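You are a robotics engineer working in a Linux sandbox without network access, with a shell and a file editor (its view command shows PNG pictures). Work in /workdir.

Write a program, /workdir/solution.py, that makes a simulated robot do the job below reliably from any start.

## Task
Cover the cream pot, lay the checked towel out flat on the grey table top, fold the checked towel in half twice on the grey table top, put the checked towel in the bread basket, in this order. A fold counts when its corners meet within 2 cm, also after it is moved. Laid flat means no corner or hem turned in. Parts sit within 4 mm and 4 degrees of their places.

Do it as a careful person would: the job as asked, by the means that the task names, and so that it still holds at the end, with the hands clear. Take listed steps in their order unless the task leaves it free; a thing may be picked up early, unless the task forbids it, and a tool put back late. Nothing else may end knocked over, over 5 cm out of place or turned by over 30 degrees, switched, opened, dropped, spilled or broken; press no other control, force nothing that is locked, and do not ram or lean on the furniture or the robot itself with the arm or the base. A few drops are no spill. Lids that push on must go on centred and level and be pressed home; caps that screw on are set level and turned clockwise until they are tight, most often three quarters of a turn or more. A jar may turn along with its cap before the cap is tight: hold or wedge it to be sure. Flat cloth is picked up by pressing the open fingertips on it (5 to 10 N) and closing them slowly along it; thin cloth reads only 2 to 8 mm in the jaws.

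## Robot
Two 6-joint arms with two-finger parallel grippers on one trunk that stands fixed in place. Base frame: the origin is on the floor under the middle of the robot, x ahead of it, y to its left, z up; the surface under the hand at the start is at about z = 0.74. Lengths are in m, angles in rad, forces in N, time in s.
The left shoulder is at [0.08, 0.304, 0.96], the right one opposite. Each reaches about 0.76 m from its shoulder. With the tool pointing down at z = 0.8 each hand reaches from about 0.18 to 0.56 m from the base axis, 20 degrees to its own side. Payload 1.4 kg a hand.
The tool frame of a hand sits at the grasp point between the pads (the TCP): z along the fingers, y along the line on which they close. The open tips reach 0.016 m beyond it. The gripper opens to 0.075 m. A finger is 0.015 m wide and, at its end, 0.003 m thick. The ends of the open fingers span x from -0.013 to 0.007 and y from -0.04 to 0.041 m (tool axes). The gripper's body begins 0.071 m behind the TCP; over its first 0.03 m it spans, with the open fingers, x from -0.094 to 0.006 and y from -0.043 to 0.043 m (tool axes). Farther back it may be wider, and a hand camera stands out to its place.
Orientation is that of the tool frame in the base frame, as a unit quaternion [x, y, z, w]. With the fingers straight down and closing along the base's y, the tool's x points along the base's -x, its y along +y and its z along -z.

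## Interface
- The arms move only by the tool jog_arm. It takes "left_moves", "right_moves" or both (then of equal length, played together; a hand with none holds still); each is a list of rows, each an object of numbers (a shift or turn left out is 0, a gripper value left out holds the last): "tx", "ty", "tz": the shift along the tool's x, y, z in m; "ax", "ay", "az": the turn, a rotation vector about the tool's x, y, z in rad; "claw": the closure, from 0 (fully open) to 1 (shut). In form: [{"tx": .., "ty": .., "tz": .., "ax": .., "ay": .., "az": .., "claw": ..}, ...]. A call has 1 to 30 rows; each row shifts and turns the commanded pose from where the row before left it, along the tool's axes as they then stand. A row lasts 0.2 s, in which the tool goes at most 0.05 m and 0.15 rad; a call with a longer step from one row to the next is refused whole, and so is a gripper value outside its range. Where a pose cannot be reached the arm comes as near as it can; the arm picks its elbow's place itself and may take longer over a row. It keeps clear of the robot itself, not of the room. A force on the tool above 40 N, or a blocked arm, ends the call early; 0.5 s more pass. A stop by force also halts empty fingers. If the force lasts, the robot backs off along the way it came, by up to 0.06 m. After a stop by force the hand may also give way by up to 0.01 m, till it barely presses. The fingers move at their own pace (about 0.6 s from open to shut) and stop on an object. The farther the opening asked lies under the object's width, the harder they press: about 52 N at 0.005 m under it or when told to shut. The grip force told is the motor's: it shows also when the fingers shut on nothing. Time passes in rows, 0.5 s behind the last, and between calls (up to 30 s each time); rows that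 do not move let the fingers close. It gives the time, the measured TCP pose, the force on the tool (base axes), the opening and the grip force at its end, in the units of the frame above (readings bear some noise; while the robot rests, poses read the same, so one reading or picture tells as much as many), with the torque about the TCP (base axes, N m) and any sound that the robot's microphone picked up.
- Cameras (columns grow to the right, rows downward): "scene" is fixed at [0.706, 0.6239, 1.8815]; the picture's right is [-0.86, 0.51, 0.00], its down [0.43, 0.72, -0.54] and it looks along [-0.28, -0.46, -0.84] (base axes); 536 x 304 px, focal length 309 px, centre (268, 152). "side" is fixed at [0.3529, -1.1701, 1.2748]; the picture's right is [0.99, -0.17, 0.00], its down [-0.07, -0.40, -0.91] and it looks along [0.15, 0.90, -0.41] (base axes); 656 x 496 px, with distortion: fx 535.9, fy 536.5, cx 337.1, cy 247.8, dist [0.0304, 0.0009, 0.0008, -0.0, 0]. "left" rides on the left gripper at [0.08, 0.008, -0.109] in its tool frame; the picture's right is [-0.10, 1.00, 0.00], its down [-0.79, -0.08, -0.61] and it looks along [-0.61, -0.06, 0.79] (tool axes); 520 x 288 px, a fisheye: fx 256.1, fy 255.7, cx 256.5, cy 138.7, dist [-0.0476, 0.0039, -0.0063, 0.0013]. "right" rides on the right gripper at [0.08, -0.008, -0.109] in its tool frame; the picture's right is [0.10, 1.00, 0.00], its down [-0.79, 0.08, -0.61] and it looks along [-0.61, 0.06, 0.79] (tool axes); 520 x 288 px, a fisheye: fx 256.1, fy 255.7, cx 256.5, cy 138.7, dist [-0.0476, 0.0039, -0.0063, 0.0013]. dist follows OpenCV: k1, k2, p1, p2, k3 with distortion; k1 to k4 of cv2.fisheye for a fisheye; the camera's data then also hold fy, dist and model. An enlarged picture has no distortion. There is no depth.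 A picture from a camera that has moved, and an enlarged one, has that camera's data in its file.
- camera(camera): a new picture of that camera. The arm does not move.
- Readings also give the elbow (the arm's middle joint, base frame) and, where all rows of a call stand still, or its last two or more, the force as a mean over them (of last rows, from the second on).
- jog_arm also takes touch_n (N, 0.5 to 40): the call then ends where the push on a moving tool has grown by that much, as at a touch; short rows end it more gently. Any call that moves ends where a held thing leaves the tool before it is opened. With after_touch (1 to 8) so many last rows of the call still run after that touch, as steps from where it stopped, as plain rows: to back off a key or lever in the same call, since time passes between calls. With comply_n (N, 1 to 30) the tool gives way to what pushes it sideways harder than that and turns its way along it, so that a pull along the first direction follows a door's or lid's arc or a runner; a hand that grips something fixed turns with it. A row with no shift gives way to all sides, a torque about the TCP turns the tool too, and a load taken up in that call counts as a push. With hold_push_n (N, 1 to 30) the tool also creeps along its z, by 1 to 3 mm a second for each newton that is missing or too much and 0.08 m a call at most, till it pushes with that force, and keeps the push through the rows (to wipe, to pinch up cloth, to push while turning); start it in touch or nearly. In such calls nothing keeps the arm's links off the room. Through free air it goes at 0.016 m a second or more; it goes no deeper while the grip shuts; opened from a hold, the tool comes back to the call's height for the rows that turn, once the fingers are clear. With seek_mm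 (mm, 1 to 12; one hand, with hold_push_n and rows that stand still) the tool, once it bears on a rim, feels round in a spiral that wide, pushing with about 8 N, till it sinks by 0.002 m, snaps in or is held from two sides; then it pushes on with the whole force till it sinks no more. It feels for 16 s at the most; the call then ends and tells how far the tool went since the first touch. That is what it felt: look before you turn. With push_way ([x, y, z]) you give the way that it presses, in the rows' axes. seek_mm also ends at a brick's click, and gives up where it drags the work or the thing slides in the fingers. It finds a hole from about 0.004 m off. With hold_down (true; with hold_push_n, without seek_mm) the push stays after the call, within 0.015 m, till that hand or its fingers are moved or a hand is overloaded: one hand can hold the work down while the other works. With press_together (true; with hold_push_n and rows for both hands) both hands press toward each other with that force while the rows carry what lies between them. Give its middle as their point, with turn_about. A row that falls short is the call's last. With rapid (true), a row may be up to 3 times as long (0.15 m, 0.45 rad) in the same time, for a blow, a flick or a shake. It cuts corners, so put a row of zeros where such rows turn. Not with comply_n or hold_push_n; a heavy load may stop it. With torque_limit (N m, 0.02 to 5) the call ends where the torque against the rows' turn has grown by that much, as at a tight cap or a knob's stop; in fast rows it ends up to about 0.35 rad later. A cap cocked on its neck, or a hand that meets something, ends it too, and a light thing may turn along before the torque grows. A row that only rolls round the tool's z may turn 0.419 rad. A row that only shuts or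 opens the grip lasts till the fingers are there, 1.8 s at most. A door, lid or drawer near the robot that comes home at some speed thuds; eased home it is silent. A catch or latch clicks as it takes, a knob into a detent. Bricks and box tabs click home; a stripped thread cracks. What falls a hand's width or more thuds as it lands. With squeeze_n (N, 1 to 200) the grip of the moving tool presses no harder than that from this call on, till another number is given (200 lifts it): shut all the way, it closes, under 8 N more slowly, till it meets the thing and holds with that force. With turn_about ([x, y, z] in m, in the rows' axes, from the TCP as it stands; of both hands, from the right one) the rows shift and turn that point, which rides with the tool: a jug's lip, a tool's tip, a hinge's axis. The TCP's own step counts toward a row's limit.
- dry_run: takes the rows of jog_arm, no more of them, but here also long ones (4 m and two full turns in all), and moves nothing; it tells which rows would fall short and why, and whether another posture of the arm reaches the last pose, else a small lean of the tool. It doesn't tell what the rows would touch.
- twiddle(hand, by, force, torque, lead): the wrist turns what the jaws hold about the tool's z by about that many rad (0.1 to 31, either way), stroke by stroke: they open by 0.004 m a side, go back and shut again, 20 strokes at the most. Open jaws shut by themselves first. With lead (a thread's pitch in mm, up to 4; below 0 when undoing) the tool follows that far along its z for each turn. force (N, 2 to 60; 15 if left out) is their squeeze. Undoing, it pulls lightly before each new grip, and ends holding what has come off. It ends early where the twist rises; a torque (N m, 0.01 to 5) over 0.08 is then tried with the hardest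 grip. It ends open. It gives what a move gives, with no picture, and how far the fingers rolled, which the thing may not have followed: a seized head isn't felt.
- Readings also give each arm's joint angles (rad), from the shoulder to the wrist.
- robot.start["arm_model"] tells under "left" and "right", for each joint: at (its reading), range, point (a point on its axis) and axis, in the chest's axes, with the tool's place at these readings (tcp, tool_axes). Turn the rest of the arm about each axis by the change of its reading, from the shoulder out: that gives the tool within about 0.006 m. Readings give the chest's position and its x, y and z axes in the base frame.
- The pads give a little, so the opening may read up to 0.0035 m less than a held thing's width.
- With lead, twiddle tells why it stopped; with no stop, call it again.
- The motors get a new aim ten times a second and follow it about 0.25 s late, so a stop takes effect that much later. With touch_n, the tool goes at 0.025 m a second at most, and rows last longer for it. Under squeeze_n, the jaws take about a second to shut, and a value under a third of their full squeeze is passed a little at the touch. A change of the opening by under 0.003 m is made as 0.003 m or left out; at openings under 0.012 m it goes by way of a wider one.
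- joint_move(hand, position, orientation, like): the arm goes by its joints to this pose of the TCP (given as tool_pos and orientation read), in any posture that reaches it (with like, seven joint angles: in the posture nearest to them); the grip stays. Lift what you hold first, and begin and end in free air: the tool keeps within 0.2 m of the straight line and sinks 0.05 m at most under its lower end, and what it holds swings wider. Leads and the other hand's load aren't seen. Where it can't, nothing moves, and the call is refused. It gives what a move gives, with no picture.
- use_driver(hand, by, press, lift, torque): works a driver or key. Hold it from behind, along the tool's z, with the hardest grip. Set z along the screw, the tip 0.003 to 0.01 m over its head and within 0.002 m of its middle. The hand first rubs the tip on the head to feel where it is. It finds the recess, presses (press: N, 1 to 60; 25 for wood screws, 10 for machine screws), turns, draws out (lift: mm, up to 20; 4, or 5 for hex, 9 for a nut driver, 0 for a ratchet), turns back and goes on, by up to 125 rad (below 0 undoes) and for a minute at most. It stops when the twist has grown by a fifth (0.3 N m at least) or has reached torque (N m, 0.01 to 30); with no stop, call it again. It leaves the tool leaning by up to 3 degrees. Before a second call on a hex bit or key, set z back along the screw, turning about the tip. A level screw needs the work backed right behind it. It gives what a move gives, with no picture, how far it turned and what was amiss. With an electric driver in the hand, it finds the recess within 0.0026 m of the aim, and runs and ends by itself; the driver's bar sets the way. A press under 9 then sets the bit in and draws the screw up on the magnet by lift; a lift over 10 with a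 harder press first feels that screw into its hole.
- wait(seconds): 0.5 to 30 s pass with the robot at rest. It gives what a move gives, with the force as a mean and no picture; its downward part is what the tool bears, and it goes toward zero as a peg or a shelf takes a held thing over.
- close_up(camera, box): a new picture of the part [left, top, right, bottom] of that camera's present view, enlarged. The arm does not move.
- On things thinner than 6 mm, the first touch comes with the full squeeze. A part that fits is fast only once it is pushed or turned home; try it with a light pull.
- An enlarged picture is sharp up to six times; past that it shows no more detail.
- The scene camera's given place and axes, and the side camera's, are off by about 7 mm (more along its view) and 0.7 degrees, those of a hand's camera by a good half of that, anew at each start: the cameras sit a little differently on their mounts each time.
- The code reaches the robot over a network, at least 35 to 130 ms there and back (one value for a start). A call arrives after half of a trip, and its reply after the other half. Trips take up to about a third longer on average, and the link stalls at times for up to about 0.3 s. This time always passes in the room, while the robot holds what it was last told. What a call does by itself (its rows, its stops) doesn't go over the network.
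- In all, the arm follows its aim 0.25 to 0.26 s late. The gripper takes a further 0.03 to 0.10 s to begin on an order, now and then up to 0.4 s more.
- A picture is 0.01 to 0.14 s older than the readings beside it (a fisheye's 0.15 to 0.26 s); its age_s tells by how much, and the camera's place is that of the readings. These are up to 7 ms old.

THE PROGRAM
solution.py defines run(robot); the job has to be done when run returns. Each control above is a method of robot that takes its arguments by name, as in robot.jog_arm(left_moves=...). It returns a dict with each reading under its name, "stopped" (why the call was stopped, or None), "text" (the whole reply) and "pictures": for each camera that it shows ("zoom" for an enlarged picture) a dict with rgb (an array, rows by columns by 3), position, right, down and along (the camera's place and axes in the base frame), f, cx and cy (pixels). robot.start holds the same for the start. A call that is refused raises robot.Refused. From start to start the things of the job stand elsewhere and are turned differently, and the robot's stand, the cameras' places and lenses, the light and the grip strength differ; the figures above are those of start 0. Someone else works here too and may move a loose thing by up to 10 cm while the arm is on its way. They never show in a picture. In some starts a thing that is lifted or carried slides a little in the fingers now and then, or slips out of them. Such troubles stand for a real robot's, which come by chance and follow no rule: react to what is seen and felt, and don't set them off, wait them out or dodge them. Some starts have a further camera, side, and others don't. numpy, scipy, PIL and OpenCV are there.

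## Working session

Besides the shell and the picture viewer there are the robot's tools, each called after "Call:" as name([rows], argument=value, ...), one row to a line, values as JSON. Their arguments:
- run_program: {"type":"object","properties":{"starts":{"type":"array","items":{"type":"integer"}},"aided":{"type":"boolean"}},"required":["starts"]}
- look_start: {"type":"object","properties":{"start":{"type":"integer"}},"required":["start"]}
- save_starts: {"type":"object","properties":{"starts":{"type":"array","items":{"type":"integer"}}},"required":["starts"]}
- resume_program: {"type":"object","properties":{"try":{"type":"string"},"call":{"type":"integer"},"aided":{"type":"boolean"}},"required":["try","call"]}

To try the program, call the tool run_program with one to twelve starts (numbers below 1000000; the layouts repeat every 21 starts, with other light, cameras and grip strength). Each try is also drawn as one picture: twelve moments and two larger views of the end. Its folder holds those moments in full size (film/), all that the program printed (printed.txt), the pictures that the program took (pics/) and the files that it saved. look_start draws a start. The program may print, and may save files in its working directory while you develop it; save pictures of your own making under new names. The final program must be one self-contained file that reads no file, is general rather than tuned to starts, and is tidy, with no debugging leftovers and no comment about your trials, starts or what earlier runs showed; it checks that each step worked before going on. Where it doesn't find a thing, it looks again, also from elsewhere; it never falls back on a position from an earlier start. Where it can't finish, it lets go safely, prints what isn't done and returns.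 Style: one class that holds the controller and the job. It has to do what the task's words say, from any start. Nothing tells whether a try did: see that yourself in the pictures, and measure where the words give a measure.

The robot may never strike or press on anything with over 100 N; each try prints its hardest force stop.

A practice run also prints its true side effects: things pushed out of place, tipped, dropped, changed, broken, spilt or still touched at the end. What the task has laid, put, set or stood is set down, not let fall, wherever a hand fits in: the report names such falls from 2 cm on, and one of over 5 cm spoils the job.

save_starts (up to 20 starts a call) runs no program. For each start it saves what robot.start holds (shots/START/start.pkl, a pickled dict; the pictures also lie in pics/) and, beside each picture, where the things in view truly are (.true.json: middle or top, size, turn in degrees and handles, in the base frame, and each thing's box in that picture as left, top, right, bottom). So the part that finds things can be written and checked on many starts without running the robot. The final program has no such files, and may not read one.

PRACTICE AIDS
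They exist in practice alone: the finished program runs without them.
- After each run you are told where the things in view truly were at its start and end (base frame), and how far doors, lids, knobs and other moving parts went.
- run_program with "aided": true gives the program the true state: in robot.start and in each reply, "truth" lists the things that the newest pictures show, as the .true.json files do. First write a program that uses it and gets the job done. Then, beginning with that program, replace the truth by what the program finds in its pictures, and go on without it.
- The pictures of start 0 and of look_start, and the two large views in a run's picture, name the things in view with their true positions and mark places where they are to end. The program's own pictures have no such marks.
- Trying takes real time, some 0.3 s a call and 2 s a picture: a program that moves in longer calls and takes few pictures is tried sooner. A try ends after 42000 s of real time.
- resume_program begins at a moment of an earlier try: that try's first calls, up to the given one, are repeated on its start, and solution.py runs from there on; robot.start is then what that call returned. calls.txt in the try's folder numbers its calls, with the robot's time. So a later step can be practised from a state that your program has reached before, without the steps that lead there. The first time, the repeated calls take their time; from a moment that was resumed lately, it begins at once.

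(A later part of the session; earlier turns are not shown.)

```bash
cd /workdir; cat src/00_head.py src/10_motion.py
```

```text
"""Cover the cream pot, lay the towel out flat, fold it twice and put it in the bread basket.

A place of a hand is six numbers: x, y, z of its fingertips, the heading (the way its camera
faces, seen from above) and the lean of the fingers toward that heading and to the left of it.
"""
import contextlib
import itertools
from types import SimpleNamespace

import cv2
import numpy as np
from scipy import ndimage
from scipy.optimize import least_squares
from scipy.spatial.transform import Rotation

HANDS = ("left", "right")
OTHER = {"left": "right", "right": "left"}
SIDE = {"left": 1.0, "right": -1.0}
UP = np.array([0.0, 0.0, 1.0])
STEPS = ("cover the pot", "lay the towel flat", "fold it twice", "put it in the basket")
SETBACKS = (RuntimeError, ValueError, IndexError)

# The robot.
SHOULDER = {"left": np.array([0.06, 0.3, 0.96]), "right": np.array([0.06, -0.3, 0.96])}
SHOULDER_OUT, UPPER_ARM, FOREARM, FOREARM_BEND, WRIST = 0.02, 0.264, 0.2522, 0.2402, 0.074
WRIST_TO_TCP = np.array([0.044, 0.0, 0.1663])
JOINT_LOW = np.array([-2.4, -1.4, 0.78, -1.42, -1.4, -1.95])
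JOINT_HIGH = np.array([2.4, 1.95, 2.95, 1.42, 1.4, 1.95])
POINTING_DOWN = np.diag([-1.0, 1.0, -1.0])
FULL_OPENING = 0.075
FINGERTIP = np.array([0.003, 0.0, 0.016])
BULGES = np.array([[0.085, 0.0, -0.16], [0.085, 0.0, -0.11], [0.0, 0.06, -0.055], [0.0, -0.06, -0.055], [-0.044, 0.0, -0.24],
                   [-0.094, 0.03, -0.071], [-0.094, -0.03, -0.071]])
UNDERSIDE = np.array([[x, y, z] for x, z in ((-0.094, -0.071), (-0.06, -0.065), (-0.03, -0.025), (0.0, -0.071), (0.1, -0.11))
                      for y in (-0.04, 0.0, 0.04)])
TRUNK_FRONT, TRUNK_TOP = 0.19, 0.93
WIDE_BOX = [90, 0, 430, 200]
FINGER_PEAKS = np.array([[0.0055, -0.0397, 0.016], [0.0055, 0.0397, 0.016]])

# The things.
TABLE_Z = 0.74
TOWEL_LONG, TOWEL_SHORT, CHECK = 0.47, 0.33, 0.0394
INSET, CREASE_BITE = 0.021, 0.05
HEAP_HANG, CORNER_HANG, HEM_HANG, DIAGONAL_HANG = 0.41, 0.555, 0.3, 0.22
LEAST_SPAN, HEM_SPAN, DIAGONAL_SPAN = 0.37, 0.445, 0.55
BASKET_HALF, BASKET_TOP = np.array([0.1525, 0.1175]), 0.785
TABLE_HALF, BOARD_HALF = np.array([0.345, 0.595]), np.array([0.047, 0.095])
SIGNS = np.array([[1, 1], [1, -1], [-1, -1], [-1, 1]])

# The pot and its lid: rings of (radius, height) from where the two meet. A pose is x, y, z and two tilts.
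POT = ((0.0365, -0.05), (0.037, -0.002), (0.036, 0.0))
LID = ((0.029, -0.007), (0.037, 0.0005), (0.0368, 0.0025), (0.011, 0.027), (0.0085, 0.03))
LID_ON_POT = POT[:1] + LID[1:]
LID_IN_HAND = ((0.011, 0.03), (0.0305, -0.007), *LID[1:3])
POT_RIM, KNOB = 0.803, 0.023

# The map of the table: a grid of points in the base frame.
CELL = 0.002
GRID = np.stack(np.meshgrid(np.arange(0, 1, CELL), np.arange(-1, 1, CELL), indexing="ij"), -1)


def turn(vector):
    """Rotation matrix of a rotation vector."""
    return cv2.Rodrigues(np.asarray(vector, float))[0]


def turn_between(first, second):
    """Rotation vector, in the axes of the first orientation, that leads to the second."""
    return Rotation.from_matrix(first.T @ second).as_rotvec()


def norm(vectors):
    return np.linalg.norm(vectors, axis=-1)


def unit(vectors):
    return vectors / (norm(vectors)[..., None] + 1e-12)


def bearing(vector):
    return np.arctan2(vector[1], vector[0])


def way(angle):
    return np.array([np.cos(angle), np.sin(angle)])


def wrap(angle):
    return (angle + np.pi) % (2 * np.pi) - np.pi


def at_height(points, z):
    points = np.asarray(points, float)[..., :2]
    return np.concatenate([points, np.full(points.shape[:-1] + (1,), z)], -1)


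def across(vector):
    return np.array([-vector[1], vector[0]])


def place_at(point, height, heading, lean=0.0, cant=0.0):
    """The place at some height over a point of the table."""
    return np.r_[point[:2], TABLE_Z + height, heading, lean, cant]


def slanted(point, height, heading, slant):
    """The place at which the fingers slant by so much along the base's x and y."""
    return place_at(point, height, heading, *(slant @ np.c_[way(heading), across(way(heading))]))


def shifted(place, step=(0, 0), rise=0.0):
    return place + np.r_[step, rise, 0, 0, 0]


def rolled(place, angle):
    """A place without cant, rolled about its heading."""
    heading, lean = place[3:5]
    return np.r_[place[:3], heading - lean * np.tan(angle / 2), lean * np.cos(angle) / np.sinc(angle / np.pi), angle]


def axes_at(place):
    return turn(place[3] * UP) @ turn([place[5], -place[4], 0]) @ POINTING_DOWN


def outside(pose, half, points):
    """How far points lie outside a rectangle with this middle and turn, seen from above."""
    return (abs((points[..., :2] - pose[:2]) @ np.c_[way(pose[2]), across(way(pose[2]))]) - half).max(-1)


def round_body(shape, pose):
    """Points on the rings of a round thing."""
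    ring = way(np.linspace(0, 2 * np.pi, 48, endpoint=False)).T
    return pose[:3] + np.array([at_height(radius * ring, z) for radius, z in shape]) @ turn([*pose[3:], 0]).T


def silhouette(view, points):
    """The pixels of a view that a convex thing with these points covers."""
    pixels = project(view, points).reshape(-1, 2).clip(-3000, 3000).astype(np.int32)
    return cv2.fillConvexPoly(np.zeros(view["rgb"].shape[:2], np.uint8), cv2.convexHull(pixels), 1) > 0


def disc(radius):
    """A round window on the map."""
    return cv2.getStructuringElement(cv2.MORPH_ELLIPSE, (2 * round(radius / CELL) + 1,) * 2)


def on_map(values, points):
    return ndimage.map_coordinates(values, np.moveaxis((points - GRID[0, 0]) / CELL, -1, 0), order=0)


def tool_pose(hand, joints):
    """Forward kinematics: position and axes of the tool."""
    swing, shoulder, elbow, pitch, sideways, roll = joints
    slopes = np.array([shoulder, shoulder + elbow - FOREARM_BEND, shoulder + elbow + pitch])
    links = np.array([UPPER_ARM, FOREARM, WRIST])
    plane = turn(swing * UP)
    axes = plane @ turn([0, slopes[2], 0]) @ turn([-sideways, 0, 0]) @ turn(roll * UP)
    wrist = plane @ [SHOULDER_OUT + links @ np.sin(slopes), 0, links @ np.cos(slopes)]
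    return SHOULDER[hand] + wrist + axes @ WRIST_TO_TCP, axes


def joint_angles(hand, position, axes):
    """Inverse kinematics; beyond its reach the arm comes out straight."""
    wrist = position - axes @ WRIST_TO_TCP - SHOULDER[hand]
    swing = bearing(wrist)
    local = turn(-swing * UP) @ axes
    slope = np.arctan2(local[0, 2], local[2, 2]) % (2 * np.pi)
    unrolled = np.array([np.cos(slope), 0, -np.sin(slope)]) @ local
    out = np.hypot(*wrist[:2]) - SHOULDER_OUT - WRIST * np.sin(slope)
    high = wrist[2] - WRIST * np.cos(slope)
    bend = np.arccos(np.clip((out**2 + high**2 - UPPER_ARM**2 - FOREARM**2) / (2 * UPPER_ARM * FOREARM), -1, 1))
    shoulder = np.arctan2(out, high) - np.arctan2(FOREARM * np.sin(bend), UPPER_ARM + FOREARM * np.cos(bend))
    elbow = bend + FOREARM_BEND
    return np.array([swing, shoulder, elbow, slope - shoulder - elbow,
                     np.arcsin(np.clip(local[1, 2], -1, 1)), -bearing(unrolled)])


def project(view, points):
    """Pixels at which points of the room appear in a view; points behind it land far outside."""
    x, y, z = np.moveaxis((np.asarray(points, float) - view["position"]) @ view["axes"], -1, 0)
    if view.get("model") == "fisheye":
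        radius = np.hypot(x, y) + 1e-9
        angle = np.minimum(np.arctan2(radius, z), 1.4)
        scale = angle * np.polyval([*view["dist"][::-1], 1], angle**2) / radius
    else:
        scale = 1 / np.maximum(z, 1e-3)
    return np.stack([view["cx"] + view["f"] * x * scale, view["cy"] + view.get("fy", view["f"]) * y * scale], -1) - 0.5


def sight_lines(view, pixels):
    """Unit directions, in the camera's axes, in which pixels look."""
    flat = (np.asarray(pixels, float) + 0.5 - [view["cx"], view["cy"]]) / [view["f"], view.get("fy", view["f"])]
    radius = norm(flat)[..., None]
    angle = np.arctan(radius)
    if view.get("model") == "fisheye":
        for _ in range(8):
            angle = radius / np.polyval([*view["dist"][::-1], 1], angle**2)
    return np.concatenate([unit(flat) * np.sin(angle), np.cos(angle)], -1)


class TowelJob:
    """The controller of both arms and the job that it does with them."""

    def __init__(self, robot):
        self.robot = robot
        self.state, self.done = robot.start, 0
        self.joint_error = {hand: np.zeros(6) for hand in HANDS}
        self.base_error = {hand: np.zeros(3) for hand in HANDS}
        self.aimed = {hand: self.reading(hand) for hand in HANDS}
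        self.place = {hand: np.r_[position + axes @ FINGERTIP, bearing(-axes[:, 0]), 0, 0]
                      for hand, (position, axes) in self.aimed.items()}
        self.table_middle, self.table_turn, self.centre, self.lane = None, 0.0, 0.0, 0.0
        self.pot = self.lid = self.basket = self.basket_edge = self.board = self.board_edge = None
        self.told_mount, self.mount, self.backward, self.floor = {}, {}, {}, {}
        for hand, (position, axes) in self.aimed.items():
            picture = robot.start["pictures"][hand]
            self.told_mount[hand] = self.mount[hand] = (
                (picture["position"] - position) @ axes,
                axes.T @ np.c_[picture["right"], picture["down"], picture["along"]])

    def reading(self, hand):
        return (np.array(self.state[hand + "_tool_pos"]),
                Rotation.from_quat(self.state[hand + "_orientation"]).as_matrix())

    def opening(self, hand):
        return self.state[hand + "_grip_width"]

    def corrected(self, hand, position, axes, sign=1):
        """The true pose for a reading of the tool or, with sign -1, the reading for a true pose."""
        shift = self.base_error[hand]
        joints = joint_angles(hand, position - shift * (sign < 0), axes)
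        moved, axes = tool_pose(hand, joints + sign * self.joint_error[hand])
        return position + moved - tool_pose(hand, joints)[0] + sign * shift, axes

    def pose(self, hand):
        return self.corrected(hand, *self.reading(hand))

    def fingertips(self, hand):
        position, axes = self.pose(hand)
        return position + axes @ FINGERTIP

    def in_reach(self, hand, point, axes):
        """Whether the fingertips can be at a point with the joints in range and the hand clear of things."""
        position = point - axes @ FINGERTIP - self.base_error[hand]
        joints = joint_angles(hand, position, axes) - self.joint_error[hand]
        bulges = position + BULGES @ axes.T
        underside = np.maximum(point, [-9, -9, TABLE_Z]) + (UNDERSIDE - FINGERTIP) @ axes.T
        return bool((joints > JOINT_LOW).all() and (joints < JOINT_HIGH).all()
                    and (bulges[:, 0] + np.maximum(bulges[:, 2] - TRUNK_TOP, 0) > TRUNK_FRONT).all()
                    and (underside[:, 2] > self.skyline(underside)).all())

    def skyline(self, points):
        """How high the covered pot and the basket's rim stand at some points, with a margin."""
        heights = np.zeros(len(points))
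        if self.pot is not None and self.covered():
            heights = np.interp(norm(points[:, :2] - self.pot[:2]), [0.025, 0.05, 0.07], [0.845, 0.822, 0.7])
        if self.basket is not None:
            heights = np.maximum(heights, (abs(self.off_basket(points)) < 0.02) * (BASKET_TOP + 0.005))
        return heights

    def off_basket(self, points):
        return outside(self.basket, BASKET_HALF, points)

    def orientation(self, hand, place, slack=2.0):
        """The tool's axes at a place, tilted by up to slack outward or toward the trunk as the reach needs."""
        axes = axes_at(place)
        outward = np.r_[way(bearing(place[:2] - SHOULDER[hand][:2]) - np.pi / 2), 0]
        for extra in np.arange(0, slack + 0.01, 0.025):
            for tilted in (turn(outward * extra) @ axes, turn([0, min(extra, 0.8), 0]) @ axes):
                if self.in_reach(hand, place[:3], tilted):
                    return tilted
        return None

    def tilt_needed(self, hand, place):
        axes = self.orientation(hand, place)
        return np.inf if axes is None else np.arccos(np.clip(-axes[2, 2], -1, 1))

    def command(self, hand, place):
        """The reading of the tool that puts the hand at a place or, too near the trunk, a little ahead of it."""
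        for ahead in np.arange(6) * 0.01:
            axes = self.orientation(hand, shifted(place, (ahead, 0)))
            if axes is not None:
                return self.corrected(hand, place[:3] + [ahead, 0, 0] - axes @ FINGERTIP, axes, -1)
        raise RuntimeError(f"the {hand} hand cannot reach {place[:3].round(2)}")

    def move(self, routes, pace=0.048, claw=None, rest=0, **options):
        """Take one or both hands, in step, along lists of places."""
        routes = {hand: np.vstack([self.place[hand], route]) for hand, route in routes.items()}
        legs = np.diff(list(routes.values()), axis=1)
        counts = np.maximum(norm(legs[..., :3]) / pace, norm(legs[..., 3:]) / max(0.135, 2.8 * pace)).max(0).astype(int) + 1
        marks = np.concatenate([leg + np.arange(1, count + 1) / count for leg, count in enumerate(counts)])
        paths = {}
        for hand, route in routes.items():
            places = np.array([np.interp(marks, range(len(route)), column) for column in route.T]).T
            paths[hand] = [self.command(hand, place) for place in places]
            paths[hand] += paths[hand][-1:] * rest
        for hand, route in routes.items():
            self.place[hand] = route[-1].copy()
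        self.follow(paths, claw, **options)

    def follow(self, paths, claw=None, **options):
        """Send poses, in terms of the readings, as rows; claw is one closure or one for each pose."""
        count = len(next(iter(paths.values())))
        claws = [None] * count if claw is None else np.broadcast_to(claw, count)
        rows, stride = {hand: [] for hand in paths}, 3 if options.get("rapid") else 1
        for index in range(count):
            steps = {hand: (path[index][0] - self.aimed[hand][0], turn_between(self.aimed[hand][1], path[index][1]))
                     for hand, path in paths.items()}
            parts = int(max(max(norm(shift) / 0.0498, norm(spin) / 0.148) for shift, spin in steps.values()) / stride) + 1
            for hand, (shift, spin) in steps.items():
                for part in range(parts):
                    step = np.r_[shift @ self.aimed[hand][1] @ turn(spin * part / parts), spin] / parts
                    row = dict(zip(("tx", "ty", "tz", "ax", "ay", "az"), step.round(6).tolist()))
                    rows[hand].append(row if claws[index] is None else {**row, "claw": float(claws[index])})
                self.aimed[hand] = paths[hand][index]
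        for first in range(0, len(rows[hand]), 30):
            self.state = self.robot.jog_arm(**{hand + "_moves": rows[hand][first:first + 30] for hand in rows}, **options)
            if self.state["stopped"] or "out of reach" in self.state["text"]:
                for hand in paths:
                    self.take_stock(hand)
                raise RuntimeError(f"a move fell short ({self.state['stopped'] or 'out of reach'})")
        for hand in paths:
            if self.place[hand][2] > TABLE_Z:
                self.track(hand)

    def take_stock(self, hand):
        """Start anew from where a hand has come to rest."""
        axes = self.pose(hand)[1]
        outward = bearing(self.fingertips(hand)[:2] - SHOULDER[hand][:2])
        heading = outward + wrap(bearing(axes[:, 1]) - np.pi / 2 - outward)
        self.aimed[hand] = self.reading(hand)
        self.place[hand] = np.r_[self.fingertips(hand), heading, np.arctan2(axes[:2, 2] @ way(heading), -axes[2, 2]), 0]

    def track(self, hand):
        """Draw the believed command toward the reading: sag and pressing set the two apart unseen."""
        position, axes = self.reading(hand)
        shift, spin = self.aimed[hand][0] - position, turn_between(axes, self.aimed[hand][1])
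        self.aimed[hand] = (position + np.clip(0.8 * shift, -0.005, 0.005), axes @ turn(np.clip(0.8 * spin, -0.02, 0.02)))

    def settle(self, hands, within=0.002, tries=3):
        """Make up for the joints' friction till the hands are at their places."""
        for _ in range(tries):
            paths = {}
            for hand in hands:
                wanted, (position, axes) = self.command(hand, self.place[hand]), self.reading(hand)
                if norm(wanted[0] - position) > within:
                    paths[hand] = [(self.aimed[hand][0] + wanted[0] - position,
                                    wanted[1] @ axes.T @ self.aimed[hand][1])] * 2
            if not paths:
                return
            self.follow(paths)

    def nudge(self, steps, pace=0.012, **options):
        """Shift hands by a step each in short rows, keeping what settling has made up."""
        shares = np.linspace(0, 1, int(max(map(norm, steps.values())) / pace) + 2)[1:]
        paths = {}
        for hand, step in steps.items():
            position, axes = self.aimed[hand]
            self.place[hand][:3] += step
            paths[hand] = [(position + share * step, axes) for share in shares]
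        self.follow(paths, **options)

    def lift(self, hands, height, **options):
        self.move({hand: [shifted(self.place[hand], rise=height)] for hand in hands}, **options)

    def grip(self, hands, width):
        """Set the jaws, also where the arm falls short of its pose."""
        with contextlib.suppress(RuntimeError):
            self.follow({hand: [self.aimed[hand]] for hand in hands}, 1 - width / FULL_OPENING)

    def spot(self, ahead, aside):
        """A point on the table, measured from its middle away from the robot and to the left."""
        return self.table_middle + ahead * way(self.table_turn) + aside * across(way(self.table_turn))

    def on_table(self, points):
        """The reverse of spot."""
        return (points[..., :2] - self.table_middle) @ np.c_[way(self.table_turn), across(way(self.table_turn))]

    def abreast(self, x):
        """How far ahead of the table's middle a point lies that is x ahead of the robot."""
        return self.on_table(np.array([x, 0.0]))[0]

    def station(self, hand, ahead, aside, height, heading=None, lean=0.0):
        """A place over the table. The hand faces away from its shoulder or, as far as the wrist rolls, a given way."""
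        point = self.spot(ahead, aside)
        outward = bearing(point - SHOULDER[hand][:2])
        roll = 0 if heading is None else np.clip(self.table_turn + heading - outward, -1.65, 1.65)
        return place_at(point, height, outward + roll, lean)

    def park(self, hand):
        """Take an empty hand up and out of the other's way."""
        aside = place_at([0.3, 0.42 * SIDE[hand]], 0.28, 0.3 * SIDE[hand], 0.2)
        if norm(self.place[hand] - aside) > 0.001:
            self.move({hand: [self.raised(hand), aside]}, claw=0)

    def raised(self, hand):
        """The place over a hand at which it is clear of everything on the table."""
        return shifted(self.place[hand], rise=max(TABLE_Z + 0.13 - self.place[hand][2], 0))
```

```bash
cd /workdir; cat src/40_towel.py
```

```text
    # ------------------------------------------------------------------ handling cloth

    def grasp_place(self, hand, point, along, leeway=1.2):
        """The place on the table whose jaws close most nearly across a direction, with little lean; None if out of reach."""
        outward = bearing(point - SHOULDER[hand][:2])
        choices = []
        for offset, flip, lean in itertools.product(np.arange(-12, 13) * 0.1, (0, np.pi), np.arange(-12, 19) * 0.05):
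            roll = wrap(bearing(along) + flip + offset - outward)
            cost = 2 * abs(offset) + 0.7 * abs(lean) + 0.1 * abs(roll) + max(abs(roll) - 1.6, 0)
            if abs(offset) <= leeway and abs(roll) < JOINT_HIGH[5] + 0.3:
                choices.append((cost, outward + roll, lean))
        for _, heading, lean in sorted(choices):
            clear = outside(self.board, BOARD_HALF, point + np.outer([-0.028, 0.028], across(way(heading)))).min() > 0.006
            if clear and all(self.orientation(hand, place_at(point, height, heading, lean), 0) is not None for height in (-0.035, 0.04)):
                return place_at(point, 0, heading, lean)
        return None

    def hover(self, places, width):
        """Bring the open hands over their places on the table."""
        if any(place is None for place in places.values()):
            raise RuntimeError("the towel lies out of reach")
        self.move({hand: [self.raised(hand), shifted(place, rise=0.11), shifted(place, rise=0.02)] for hand, place in places.items()},
                  claw=1 - width / FULL_OPENING)

    def press(self, places, within=0.0025, tries=2):
        """Set the fingertips down on the table from just over their places."""
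        self.settle(places, within, tries)
        # The soft arm slides outward as it presses, so it aims a little toward its shoulder.
        self.nudge({hand: np.r_[0.005 * unit(SHOULDER[hand][:2] - place[:2]), -0.03] for hand, place in places.items()})

    def bear(self, paths, claw=None):
        """Follow poses while the fingertips press on the table with a steady force."""
        down = np.mean([-UP @ path[0][1] for path in paths.values()], 0)
        self.follow(paths, claw, hold_push_n=8, push_way=unit(down).tolist())

    def unevenness(self, hand):
        """Which fingertip bears the load, from -1 to 1 along the line on which they close."""
        force, torque = (np.array(self.state[hand + key]) @ self.reading(hand)[1] for key in ("_force", "_ft_torque"))
        return np.clip((torque[0] + FINGERTIP[2] * force[1]) / min(force[2], -3) / (self.opening(hand) / 2 + 0.002), -1, 1)

    def level(self, hands):
        """Roll the pressing hands till both fingertips bear."""
        rolls = dict.fromkeys(hands, 0.0)
        for _ in range(4):
            paths = {}
            for hand, roll in rolls.items():
                position, axes = self.aimed[hand]
                new = axes @ turn([roll, 0, 0])
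                paths[hand] = [(position + (axes - new) @ FINGERTIP, new)] * 2
            self.bear(paths)
            rolls = {hand: -0.016 * self.unevenness(hand) for hand in hands}
            if max(map(abs, rolls.values())) < 0.007:
                return

    def gather(self, places, width, rise):
        """Shut the pressing fingertips and lift them. Tells whether they caught cloth."""
        closure = 1 - width / FULL_OPENING
        try:
            self.bear({hand: [self.aimed[hand]] * 3 for hand in places}, [closure, closure, 1])
            self.move({hand: [shifted(place, rise=rise)] for hand, place in places.items()}, pace=0.02)
        except RuntimeError:
            return False
        self.note("pinched", {hand: round(self.opening(hand), 4) for hand in places})
        return all(map(self.holds, places))

    def pinch(self, hand, place, width=FULL_OPENING):
        self.hover({hand: place}, width)
        self.press({hand: place})
        return self.gather({hand: place}, width, 0.05)

    def holds(self, hand):
        return 0.0011 < self.opening(hand) < 0.025

    def check_hold(self, hands):
        if not all(map(self.holds, hands)):
            raise RuntimeError("the towel has slipped from the jaws")

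    def can_take(self, hand, corner):
        return self.grasp_place(hand, corner.tip + INSET * corner.inward, corner.inward, 0.9) is not None

    def corner_place(self, hand, corner, least=INSET):
        """The place for pinching a corner as near its tip as can be, and the opening for it."""
        for inset in least + np.arange(4) * 0.005:
            place = self.grasp_place(hand, corner.tip + inset * corner.inward, corner.inward)
            if place is not None:
                return place, min(2 * inset + 0.01, FULL_OPENING)
        raise RuntimeError("the towel lies out of reach")

    def take_corner(self, hand, corner, least=INSET):
        """Look at a corner from close by and pinch it. Returns the corner as it looked."""
        for inset in least + np.array([0, 0.003, 0.009]):
            self.move({hand: [self.raised(hand), shifted(self.corner_place(hand, corner, inset)[0], rise=0.13)]}, claw=0, rest=2)
            corner = self.same_corner(self.towel_in([self.look(hand, WIDE_BOX)]), corner)
            self.note("corner", hand, corner.tip, round(corner.likeness, 2))
            if self.pinch(hand, *self.corner_place(hand, corner, inset)):
                self.backward[hand] = corner.inward @ way(self.place[hand][3]) < 0
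                return corner
        raise RuntimeError("the jaws do not catch the corner")

    def take_hem(self, hem):
        """Pinch both corners of a hem, the first giving slack for the second."""
        first = max(HANDS, key=lambda hand: norm(hem.corners[hand].tip - SHOULDER[hand][:2]))
        second = OTHER[first]
        self.take_corner(first, hem.corners[first])
        self.move({first: [shifted(self.place[first], 0.025 * unit(hem.corners[second].tip - hem.corners[first].tip), -0.02)]})
        self.take_corner(second, hem.corners[second])
        self.check_hold(HANDS)

    def let_go(self, hands, gap=0.045):
        """Open the jaws and draw the fingers back off the cloth."""
        self.settle(hands, 0.004, 1)
        self.note("setting", *hands)
        self.grip(hands, gap)
        backs = {hand: -0.045 * self.orientation(hand, self.place[hand])[:, 2] for hand in hands}
        self.move({hand: [shifted(self.place[hand], back[:2], back[2] + rise) for rise in (0, 0.06)] for hand, back in backs.items()}, pace=0.025)

    def give_up_hold(self, hand):
        """Open the jaws and take the hand away, first from the trunk if it is near."""
        self.grip([hand], FULL_OPENING)
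        if self.place[hand][0] < 0.24:
            self.nudge({hand: np.array([0.03, 0, 0.01])})
        self.park(hand)

    def set_down(self, hand):
        """Lower what a hand trails onto the free part of the table and leave it there."""
        aside = np.clip(self.on_table(self.place[hand])[1], self.basket_edge + 0.15, TABLE_HALF[1] - 0.08)
        self.move({hand: [self.station(hand, self.lane, aside, 0.03)]})
        self.let_go([hand], 0.06)
        self.park(hand)

    def recover(self):
        """After a setback: set down on the table what the hands hold, and take them clear."""
        holder = next((hand for hand in HANDS if self.holds(hand) and self.place[hand][2] > TABLE_Z + 0.08), None)
        for hand in HANDS:
            if hand != holder:
                self.give_up_hold(hand)
        if holder:
            self.trail_out(holder, CORNER_HANG)
            self.set_down(holder)

    # ------------------------------------------------------------------ laying the towel out flat

    def span_places(self, ahead, centre, height, apart, trailing=0.0):
        """Places of both hands with the towel between them; its corners point inward, or by an angle toward the robot."""
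        places = {}
        for hand in HANDS:
            place = self.station(hand, ahead, centre + apart / 2 * SIDE[hand], height, SIDE[hand] * (np.pi * self.backward[hand] - np.pi / 2 - trailing))
            # The wrists reach high up only with the fingers leaning forward.
            place[4:] = np.interp(height, [0.1, 0.39], [0, 0.55]) * way(self.table_turn - place[3])
            places[hand] = place
        return places

    def stretch(self, most=0.6):
        """Hang the towel between the hands and draw them apart till it is taut, or so far at most. Returns how far apart they are."""
        def distance():
            return norm(self.fingertips("left") - self.fingertips("right"))

        centre = min(self.centre, self.on_table(np.array([0.4, 0.1]))[1])
        apart = np.clip(distance() - 0.02, 0.3, most - 0.04)
        ends = self.span_places(-0.13, centre, 0.38, apart)
        middle = (self.place["left"][:2] + self.place["right"][:2] + ends["left"][:2] + ends["right"][:2]) / 4
        line = unit(unit(self.place["left"][:2] - self.place["right"][:2]) + across(way(self.table_turn)))
        self.move({hand: [place_at(middle + apart / 2 * SIDE[hand] * line, 0.24, (self.place[hand][3] + ends[hand][3]) / 2), ends[hand]]
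                   for hand in HANDS}, pace=0.04)
        with contextlib.suppress(RuntimeError):
            self.move({hand: [place] for hand, place in self.span_places(-0.13, centre, 0.38, most).items()}, pace=0.012, touch_n=9)
        self.check_hold(HANDS)
        self.note("stretched", round(distance(), 3))
        return distance()

    def lay(self, apart, course, yaws=(0, 0)):
        """Swing the towel, hanging between both hands, through (ahead, height) pairs, one to a row; yaws are for the hands low and high."""
        centre = min(self.centre, TABLE_HALF[1] - 0.035 - apart / 2)
        steps = [self.span_places(ahead, centre, height, apart - 0.01, np.interp(height, [0.04, 0.15], yaws)) for ahead, height in course]
        self.move({hand: [steps[0][hand]] for hand in HANDS}, pace=0.03, rest=5)
        self.check_hold(HANDS)
        self.note("hanging")
        self.move({hand: [step[hand] for step in steps[1:]] for hand in HANDS}, pace=0.148, rest=1, rapid=True)
        self.check_hold(HANDS)

    def lay_toward(self, apart):
        """Draw the hanging towel toward the robot, so that its lower hem stays behind and lies free."""
        self.lay(apart, [(self.board_edge - 0.013, 0.335), (-0.09, 0.29), (-0.19, 0.2), (-0.25, 0.11), (-0.25, 0.03)])

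    def lay_away(self, apart, hang=HEM_HANG, yaws=(0.75, 0.6)):
        """Swing the hanging towel toward the robot and, while it trails, lay it out up to the board."""
        end = self.board_edge - 0.036
        back = max(end - 0.232, self.abreast(0.225))
        swing = [(0.24, hang + 0.08), (0.14, hang + 0.08), (0, hang + 0.08), (0.02, hang + 0.055), (0.06, hang - 0.03), (0.11, 0.55 * hang), (0.165, 0.3 * hang)]
        self.lay(apart, [(back + ahead, height) for ahead, height in swing] + [(end - 0.04, 0.045), (end - 0.018, 0.036), (end, 0.03)], yaws)

    def trail_out(self, hand, hang):
        """Lift the towel, which hangs by so much from one hand, and trail it out along the table to that hand's side."""
        side, limit = SIDE[hand], TABLE_HALF[1] - 0.04
        tail = np.clip(self.on_table(np.array([0.4, -0.18 * side]))[1], self.basket_edge + 0.08, limit - 0.05)
        head = min(tail + 0.48 * side, limit)
        height = np.sqrt(max((hang - 0.04)**2 - (head - tail)**2, 0.08**2))
        self.move({hand: [np.r_[self.place[hand][:2], max(self.place[hand][2], TABLE_Z + 0.3), self.place[hand][3:]],
                          self.station(hand, self.lane, tail + 0.1 * side, hang + 0.03), self.station(hand, self.lane, tail, hang + 0.03),
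                          self.station(hand, self.lane, tail + 0.08 * side, hang - 0.025), self.station(hand, self.lane, head, height)]})
        return head

    def draw_out(self, hand, hang):
        """Trail the towel out with one hand and find its tail with the other."""
        other = OTHER[hand]
        head = self.trail_out(hand, hang)
        self.check_hold([hand])
        self.move({other: [self.station(other, self.lane - 0.08, head - 0.44 * SIDE[hand], 0.3, 0)]}, claw=0, rest=2)
        towel = self.towel_in([self.look(other, WIDE_BOX)])
        self.note("shot", "tail")
        return self.outermost(towel, towel.points, SIDE[other] * across(way(self.table_turn)))

    def take_heap(self, hand, towel):
        """Pinch the towel somewhere near its middle."""
        for aside in (0.05, -0.05, 0):
            towel = self.towel_in([self.view_down(hand, towel.points.mean(0))])
            depth = ndimage.distance_transform_edt(towel.mask)[towel.mask] * CELL
            points = towel.points[depth > min(0.045, 0.8 * depth.max())]
            point = points[norm(points - towel.points.mean(0) - [0, aside]).argmin()]
            if self.pinch(hand, self.grasp_place(hand, point, point - SHOULDER[hand][:2])):
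                return
        raise RuntimeError("the jaws do not catch the towel")

    def take_any_corner(self, towel, doubt):
        """Take a corner that shows, or else draw the towel out till one does. Returns the hand that has it."""
        def nearer(point):
            return "left" if point[1] > -0.02 else "right"

        corners = [corner for corner in towel.corners if corner.likeness > 0.3 + doubt and self.can_take(nearer(corner.tip), corner)]
        corner = max(corners, key=lambda corner: corner.likeness, default=None)
        hand = nearer(corner.tip if corner else towel.points.mean(0) + [0, 0.1])
        self.park(OTHER[hand])
        if corner is None:
            self.take_heap(hand, towel)
            corner = self.draw_out(hand, HEAP_HANG)
            self.set_down(hand)
            hand = OTHER[hand]
        self.take_corner(hand, corner)
        return hand

    def take_apex(self, hand, apart):
        """Lay down the stretched towel and move one hand on to the corner that trails on its side."""
        side, held = SIDE[hand], OTHER[hand]
        self.lay_away(apart, np.interp(apart, [HEM_SPAN, DIAGONAL_SPAN], [HEM_HANG - 0.03, DIAGONAL_HANG]), (0, 0))
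        self.let_go([hand])
        over = self.station(hand, max(-0.24, self.abreast(0.28)), self.on_table(self.place[held])[1] + 0.5 * side, 0.28, -1.2 * side)
        self.move({hand: [self.raised(hand), over]}, claw=0, rest=2)
        towel = self.towel_in([self.look(hand, WIDE_BOX)])
        self.note("shot", "apex")
        beyond = towel.points[norm(towel.points - self.place[held][:2]) > 0.34]
        if not len(beyond):
            raise RuntimeError("the towel's corner is not in view")
        return self.take_corner(hand, self.same_corner(towel, self.outermost(towel, beyond, -way(self.table_turn - 0.35 * side))))

    def open_up(self, held):
        """From a corner in one hand, change holds till a long hem is stretched between both. Returns how far apart they are."""
        apart = 0.0
        for _ in range(5):
            hand = OTHER[held]
            if apart < LEAST_SPAN:
                self.give_up_hold(hand)
                self.take_corner(hand, self.draw_out(held, CORNER_HANG))
                apart = self.stretch()
            likeness, apart = self.take_apex(hand, apart).likeness, self.stretch()
            if LEAST_SPAN < apart < HEM_SPAN:
                return apart
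            # A tail is often tucked under, so the hand that surely has a corner keeps it.
            held, apart = (hand, apart) if likeness > 0.4 else (held, 0.0)
        raise RuntimeError("the towel does not open")

    def long_hems(self, towel):
        """Pairs of corners between which a long hem lies on top, the likeliest first."""
        hems = []
        for pair in itertools.combinations(towel.corners, 2):
            left, right = sorted(pair, key=lambda corner: -self.on_table(corner.tip)[1])
            length, along = norm(left.tip - right.tip), unit(left.tip - right.tip)
            inward = across(along) * np.sign(across(along) @ (left.inward + right.inward))
            strip = np.linspace(left.tip - 0.04 * along, right.tip + 0.04 * along, 30) + 0.025 * inward
            aligned = (on_map(towel.weave * towel.mask, strip) * np.exp(-4j * bearing(along))).real.mean()
            score = aligned - 4 * abs(length - TOWEL_LONG) + 0.15 * (left.likeness + right.likeness)
            if score > 0.3 and -0.11 < length - TOWEL_LONG < 0.03 and self.can_take("left", left) and self.can_take("right", right):
                hems.append(SimpleNamespace(score=score, corners={"left": left, "right": right}, far=inward @ way(self.table_turn) < 0,
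                                            clean=min(left.likeness, right.likeness) > 0.3 and length > TOWEL_LONG - 0.03))
        return sorted(hems, key=lambda hem: -hem.score)

    def side_corners(self, towel, sign):
        """The towel's two far corners or, with sign -1, its two near ones, each under the hand on its side."""
        ahead = way(self.table_turn)
        return {hand: self.outermost(towel, towel.points, sign * ahead + SIDE[hand] * across(ahead)) for hand in HANDS}

    def is_flat(self, towel):
        """Whether the towel shows its whole size and its hems their whole length."""
        far, near = self.side_corners(towel, 1), self.side_corners(towel, -1)
        ring = np.array([corner.tip for corner in (far["left"], far["right"], near["right"], near["left"])])
        short = [TOWEL_LONG, TOWEL_SHORT] * 2 - norm(ring - np.roll(ring, -1, 0))
        self.note("flat?", round(towel.area, 3), short, self.rectangle_of(towel)[1], self.on_table(ring)[:, 0])
        return towel.area > 0.98 and abs(short).max() < 0.02

    def smooth(self, towel):
        """Drag the near ends of the towel's sides out with a fingertip each. Tells whether any lagged."""
        far, near = self.side_corners(towel, 1), self.side_corners(towel, -1)
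        hem, places, drags = far["left"].tip - far["right"].tip, {}, {}
        if towel.area < 0.8 or abs(norm(hem) - TOWEL_LONG) > 0.03 or not all(
                any(norm(corner.tip - end.tip) < 0.02 for corner in towel.corners) for end in near.values()):
            return False
        for hand, corner in near.items():
            back, inward = across(unit(hem)), -SIDE[hand] * unit(hem)
            home = far[hand].tip + (TOWEL_SHORT + 0.006) * back
            side = way(bearing(corner.inward) + SIDE[hand] * np.pi / 4)
            for up in np.arange(0.03, 0.11, 0.01) if 0.014 < norm(home - corner.tip) < 0.11 else ():
                start = corner.tip + up * side - 0.025 * SIDE[hand] * across(side)
                drag = home - up * back + 0.025 * inward - start
                drag += 0.006 * unit(drag)
                place = self.grasp_place(hand, start + drag, back)
                if place is not None and (abs(self.on_table(place)) < TABLE_HALF - 0.012).all():
                    places[hand], drags[hand] = shifted(place, -drag), np.r_[drag, 0]
                    break
        if places:
            self.note("smooth", {hand: (places[hand], drags[hand]) for hand in places})
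            self.hover(places, 0)
            self.press(places, 0.004, 1)
            self.bear({hand: [(self.aimed[hand][0] + share * drag, self.aimed[hand][1]) for share in np.r_[0, np.linspace(0, 1, 10), 1]]
                       for hand, drag in drags.items()})
            self.note("dragged", {hand: (self.fingertips(hand) - places[hand][:3], self.state[hand + "_force"]) for hand in places})
            for hand in places:
                self.take_stock(hand)
            self.lift(places, 0.06)
        return bool(places)

    def flatten(self):
        """Lay the towel toward the robot, which frees its far hem, and out again by that hem, till it lies flat."""
        swings, strokes, setbacks = 1, 0, 0
        for _ in range(30):
            towel = self.find_towel()
            self.note("laid")
            if self.is_flat(towel):
                return towel
            hems = self.long_hems(towel) if setbacks < 2 else []
            ready = [hem for hem in hems if hem.far and hem.clean and (swings == 0 or swings < 3 and towel.area > 0.85)]
            self.note("ROUND", round(towel.area, 2), [(round(hem.score, 2), hem.far, hem.clean) for hem in hems], [round(c.likeness, 2) for c in towel.corners])
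            try:
                strokes = (strokes + 1) * (strokes < 2 and self.smooth(towel))
                if strokes:
                    continue
                if hems:
                    self.take_hem((ready or hems)[0])
                    hand, apart = "right", self.stretch(HEM_SPAN)
                else:
                    hand, apart = self.take_any_corner(towel, 0.4 * setbacks), 0.0
                if apart < LEAST_SPAN:
                    ready, apart = [], self.open_up(hand)
                self.note("LAY", round(apart, 3), "away" if ready else "toward")
                (self.lay_away if ready else self.lay_toward)(apart)
                self.let_go(HANDS)
                # Hems on a towel that shows only half its size may be those of two layers.
                swings, setbacks = (swings + 1) * bool(ready), (setbacks + 1) * (bool(hems) and towel.area < 0.56)
            except SETBACKS as setback:
                self.note("TROUBLE", setback)
                setbacks += 1
                self.recover()
        raise RuntimeError("the towel does not lie flat")
```

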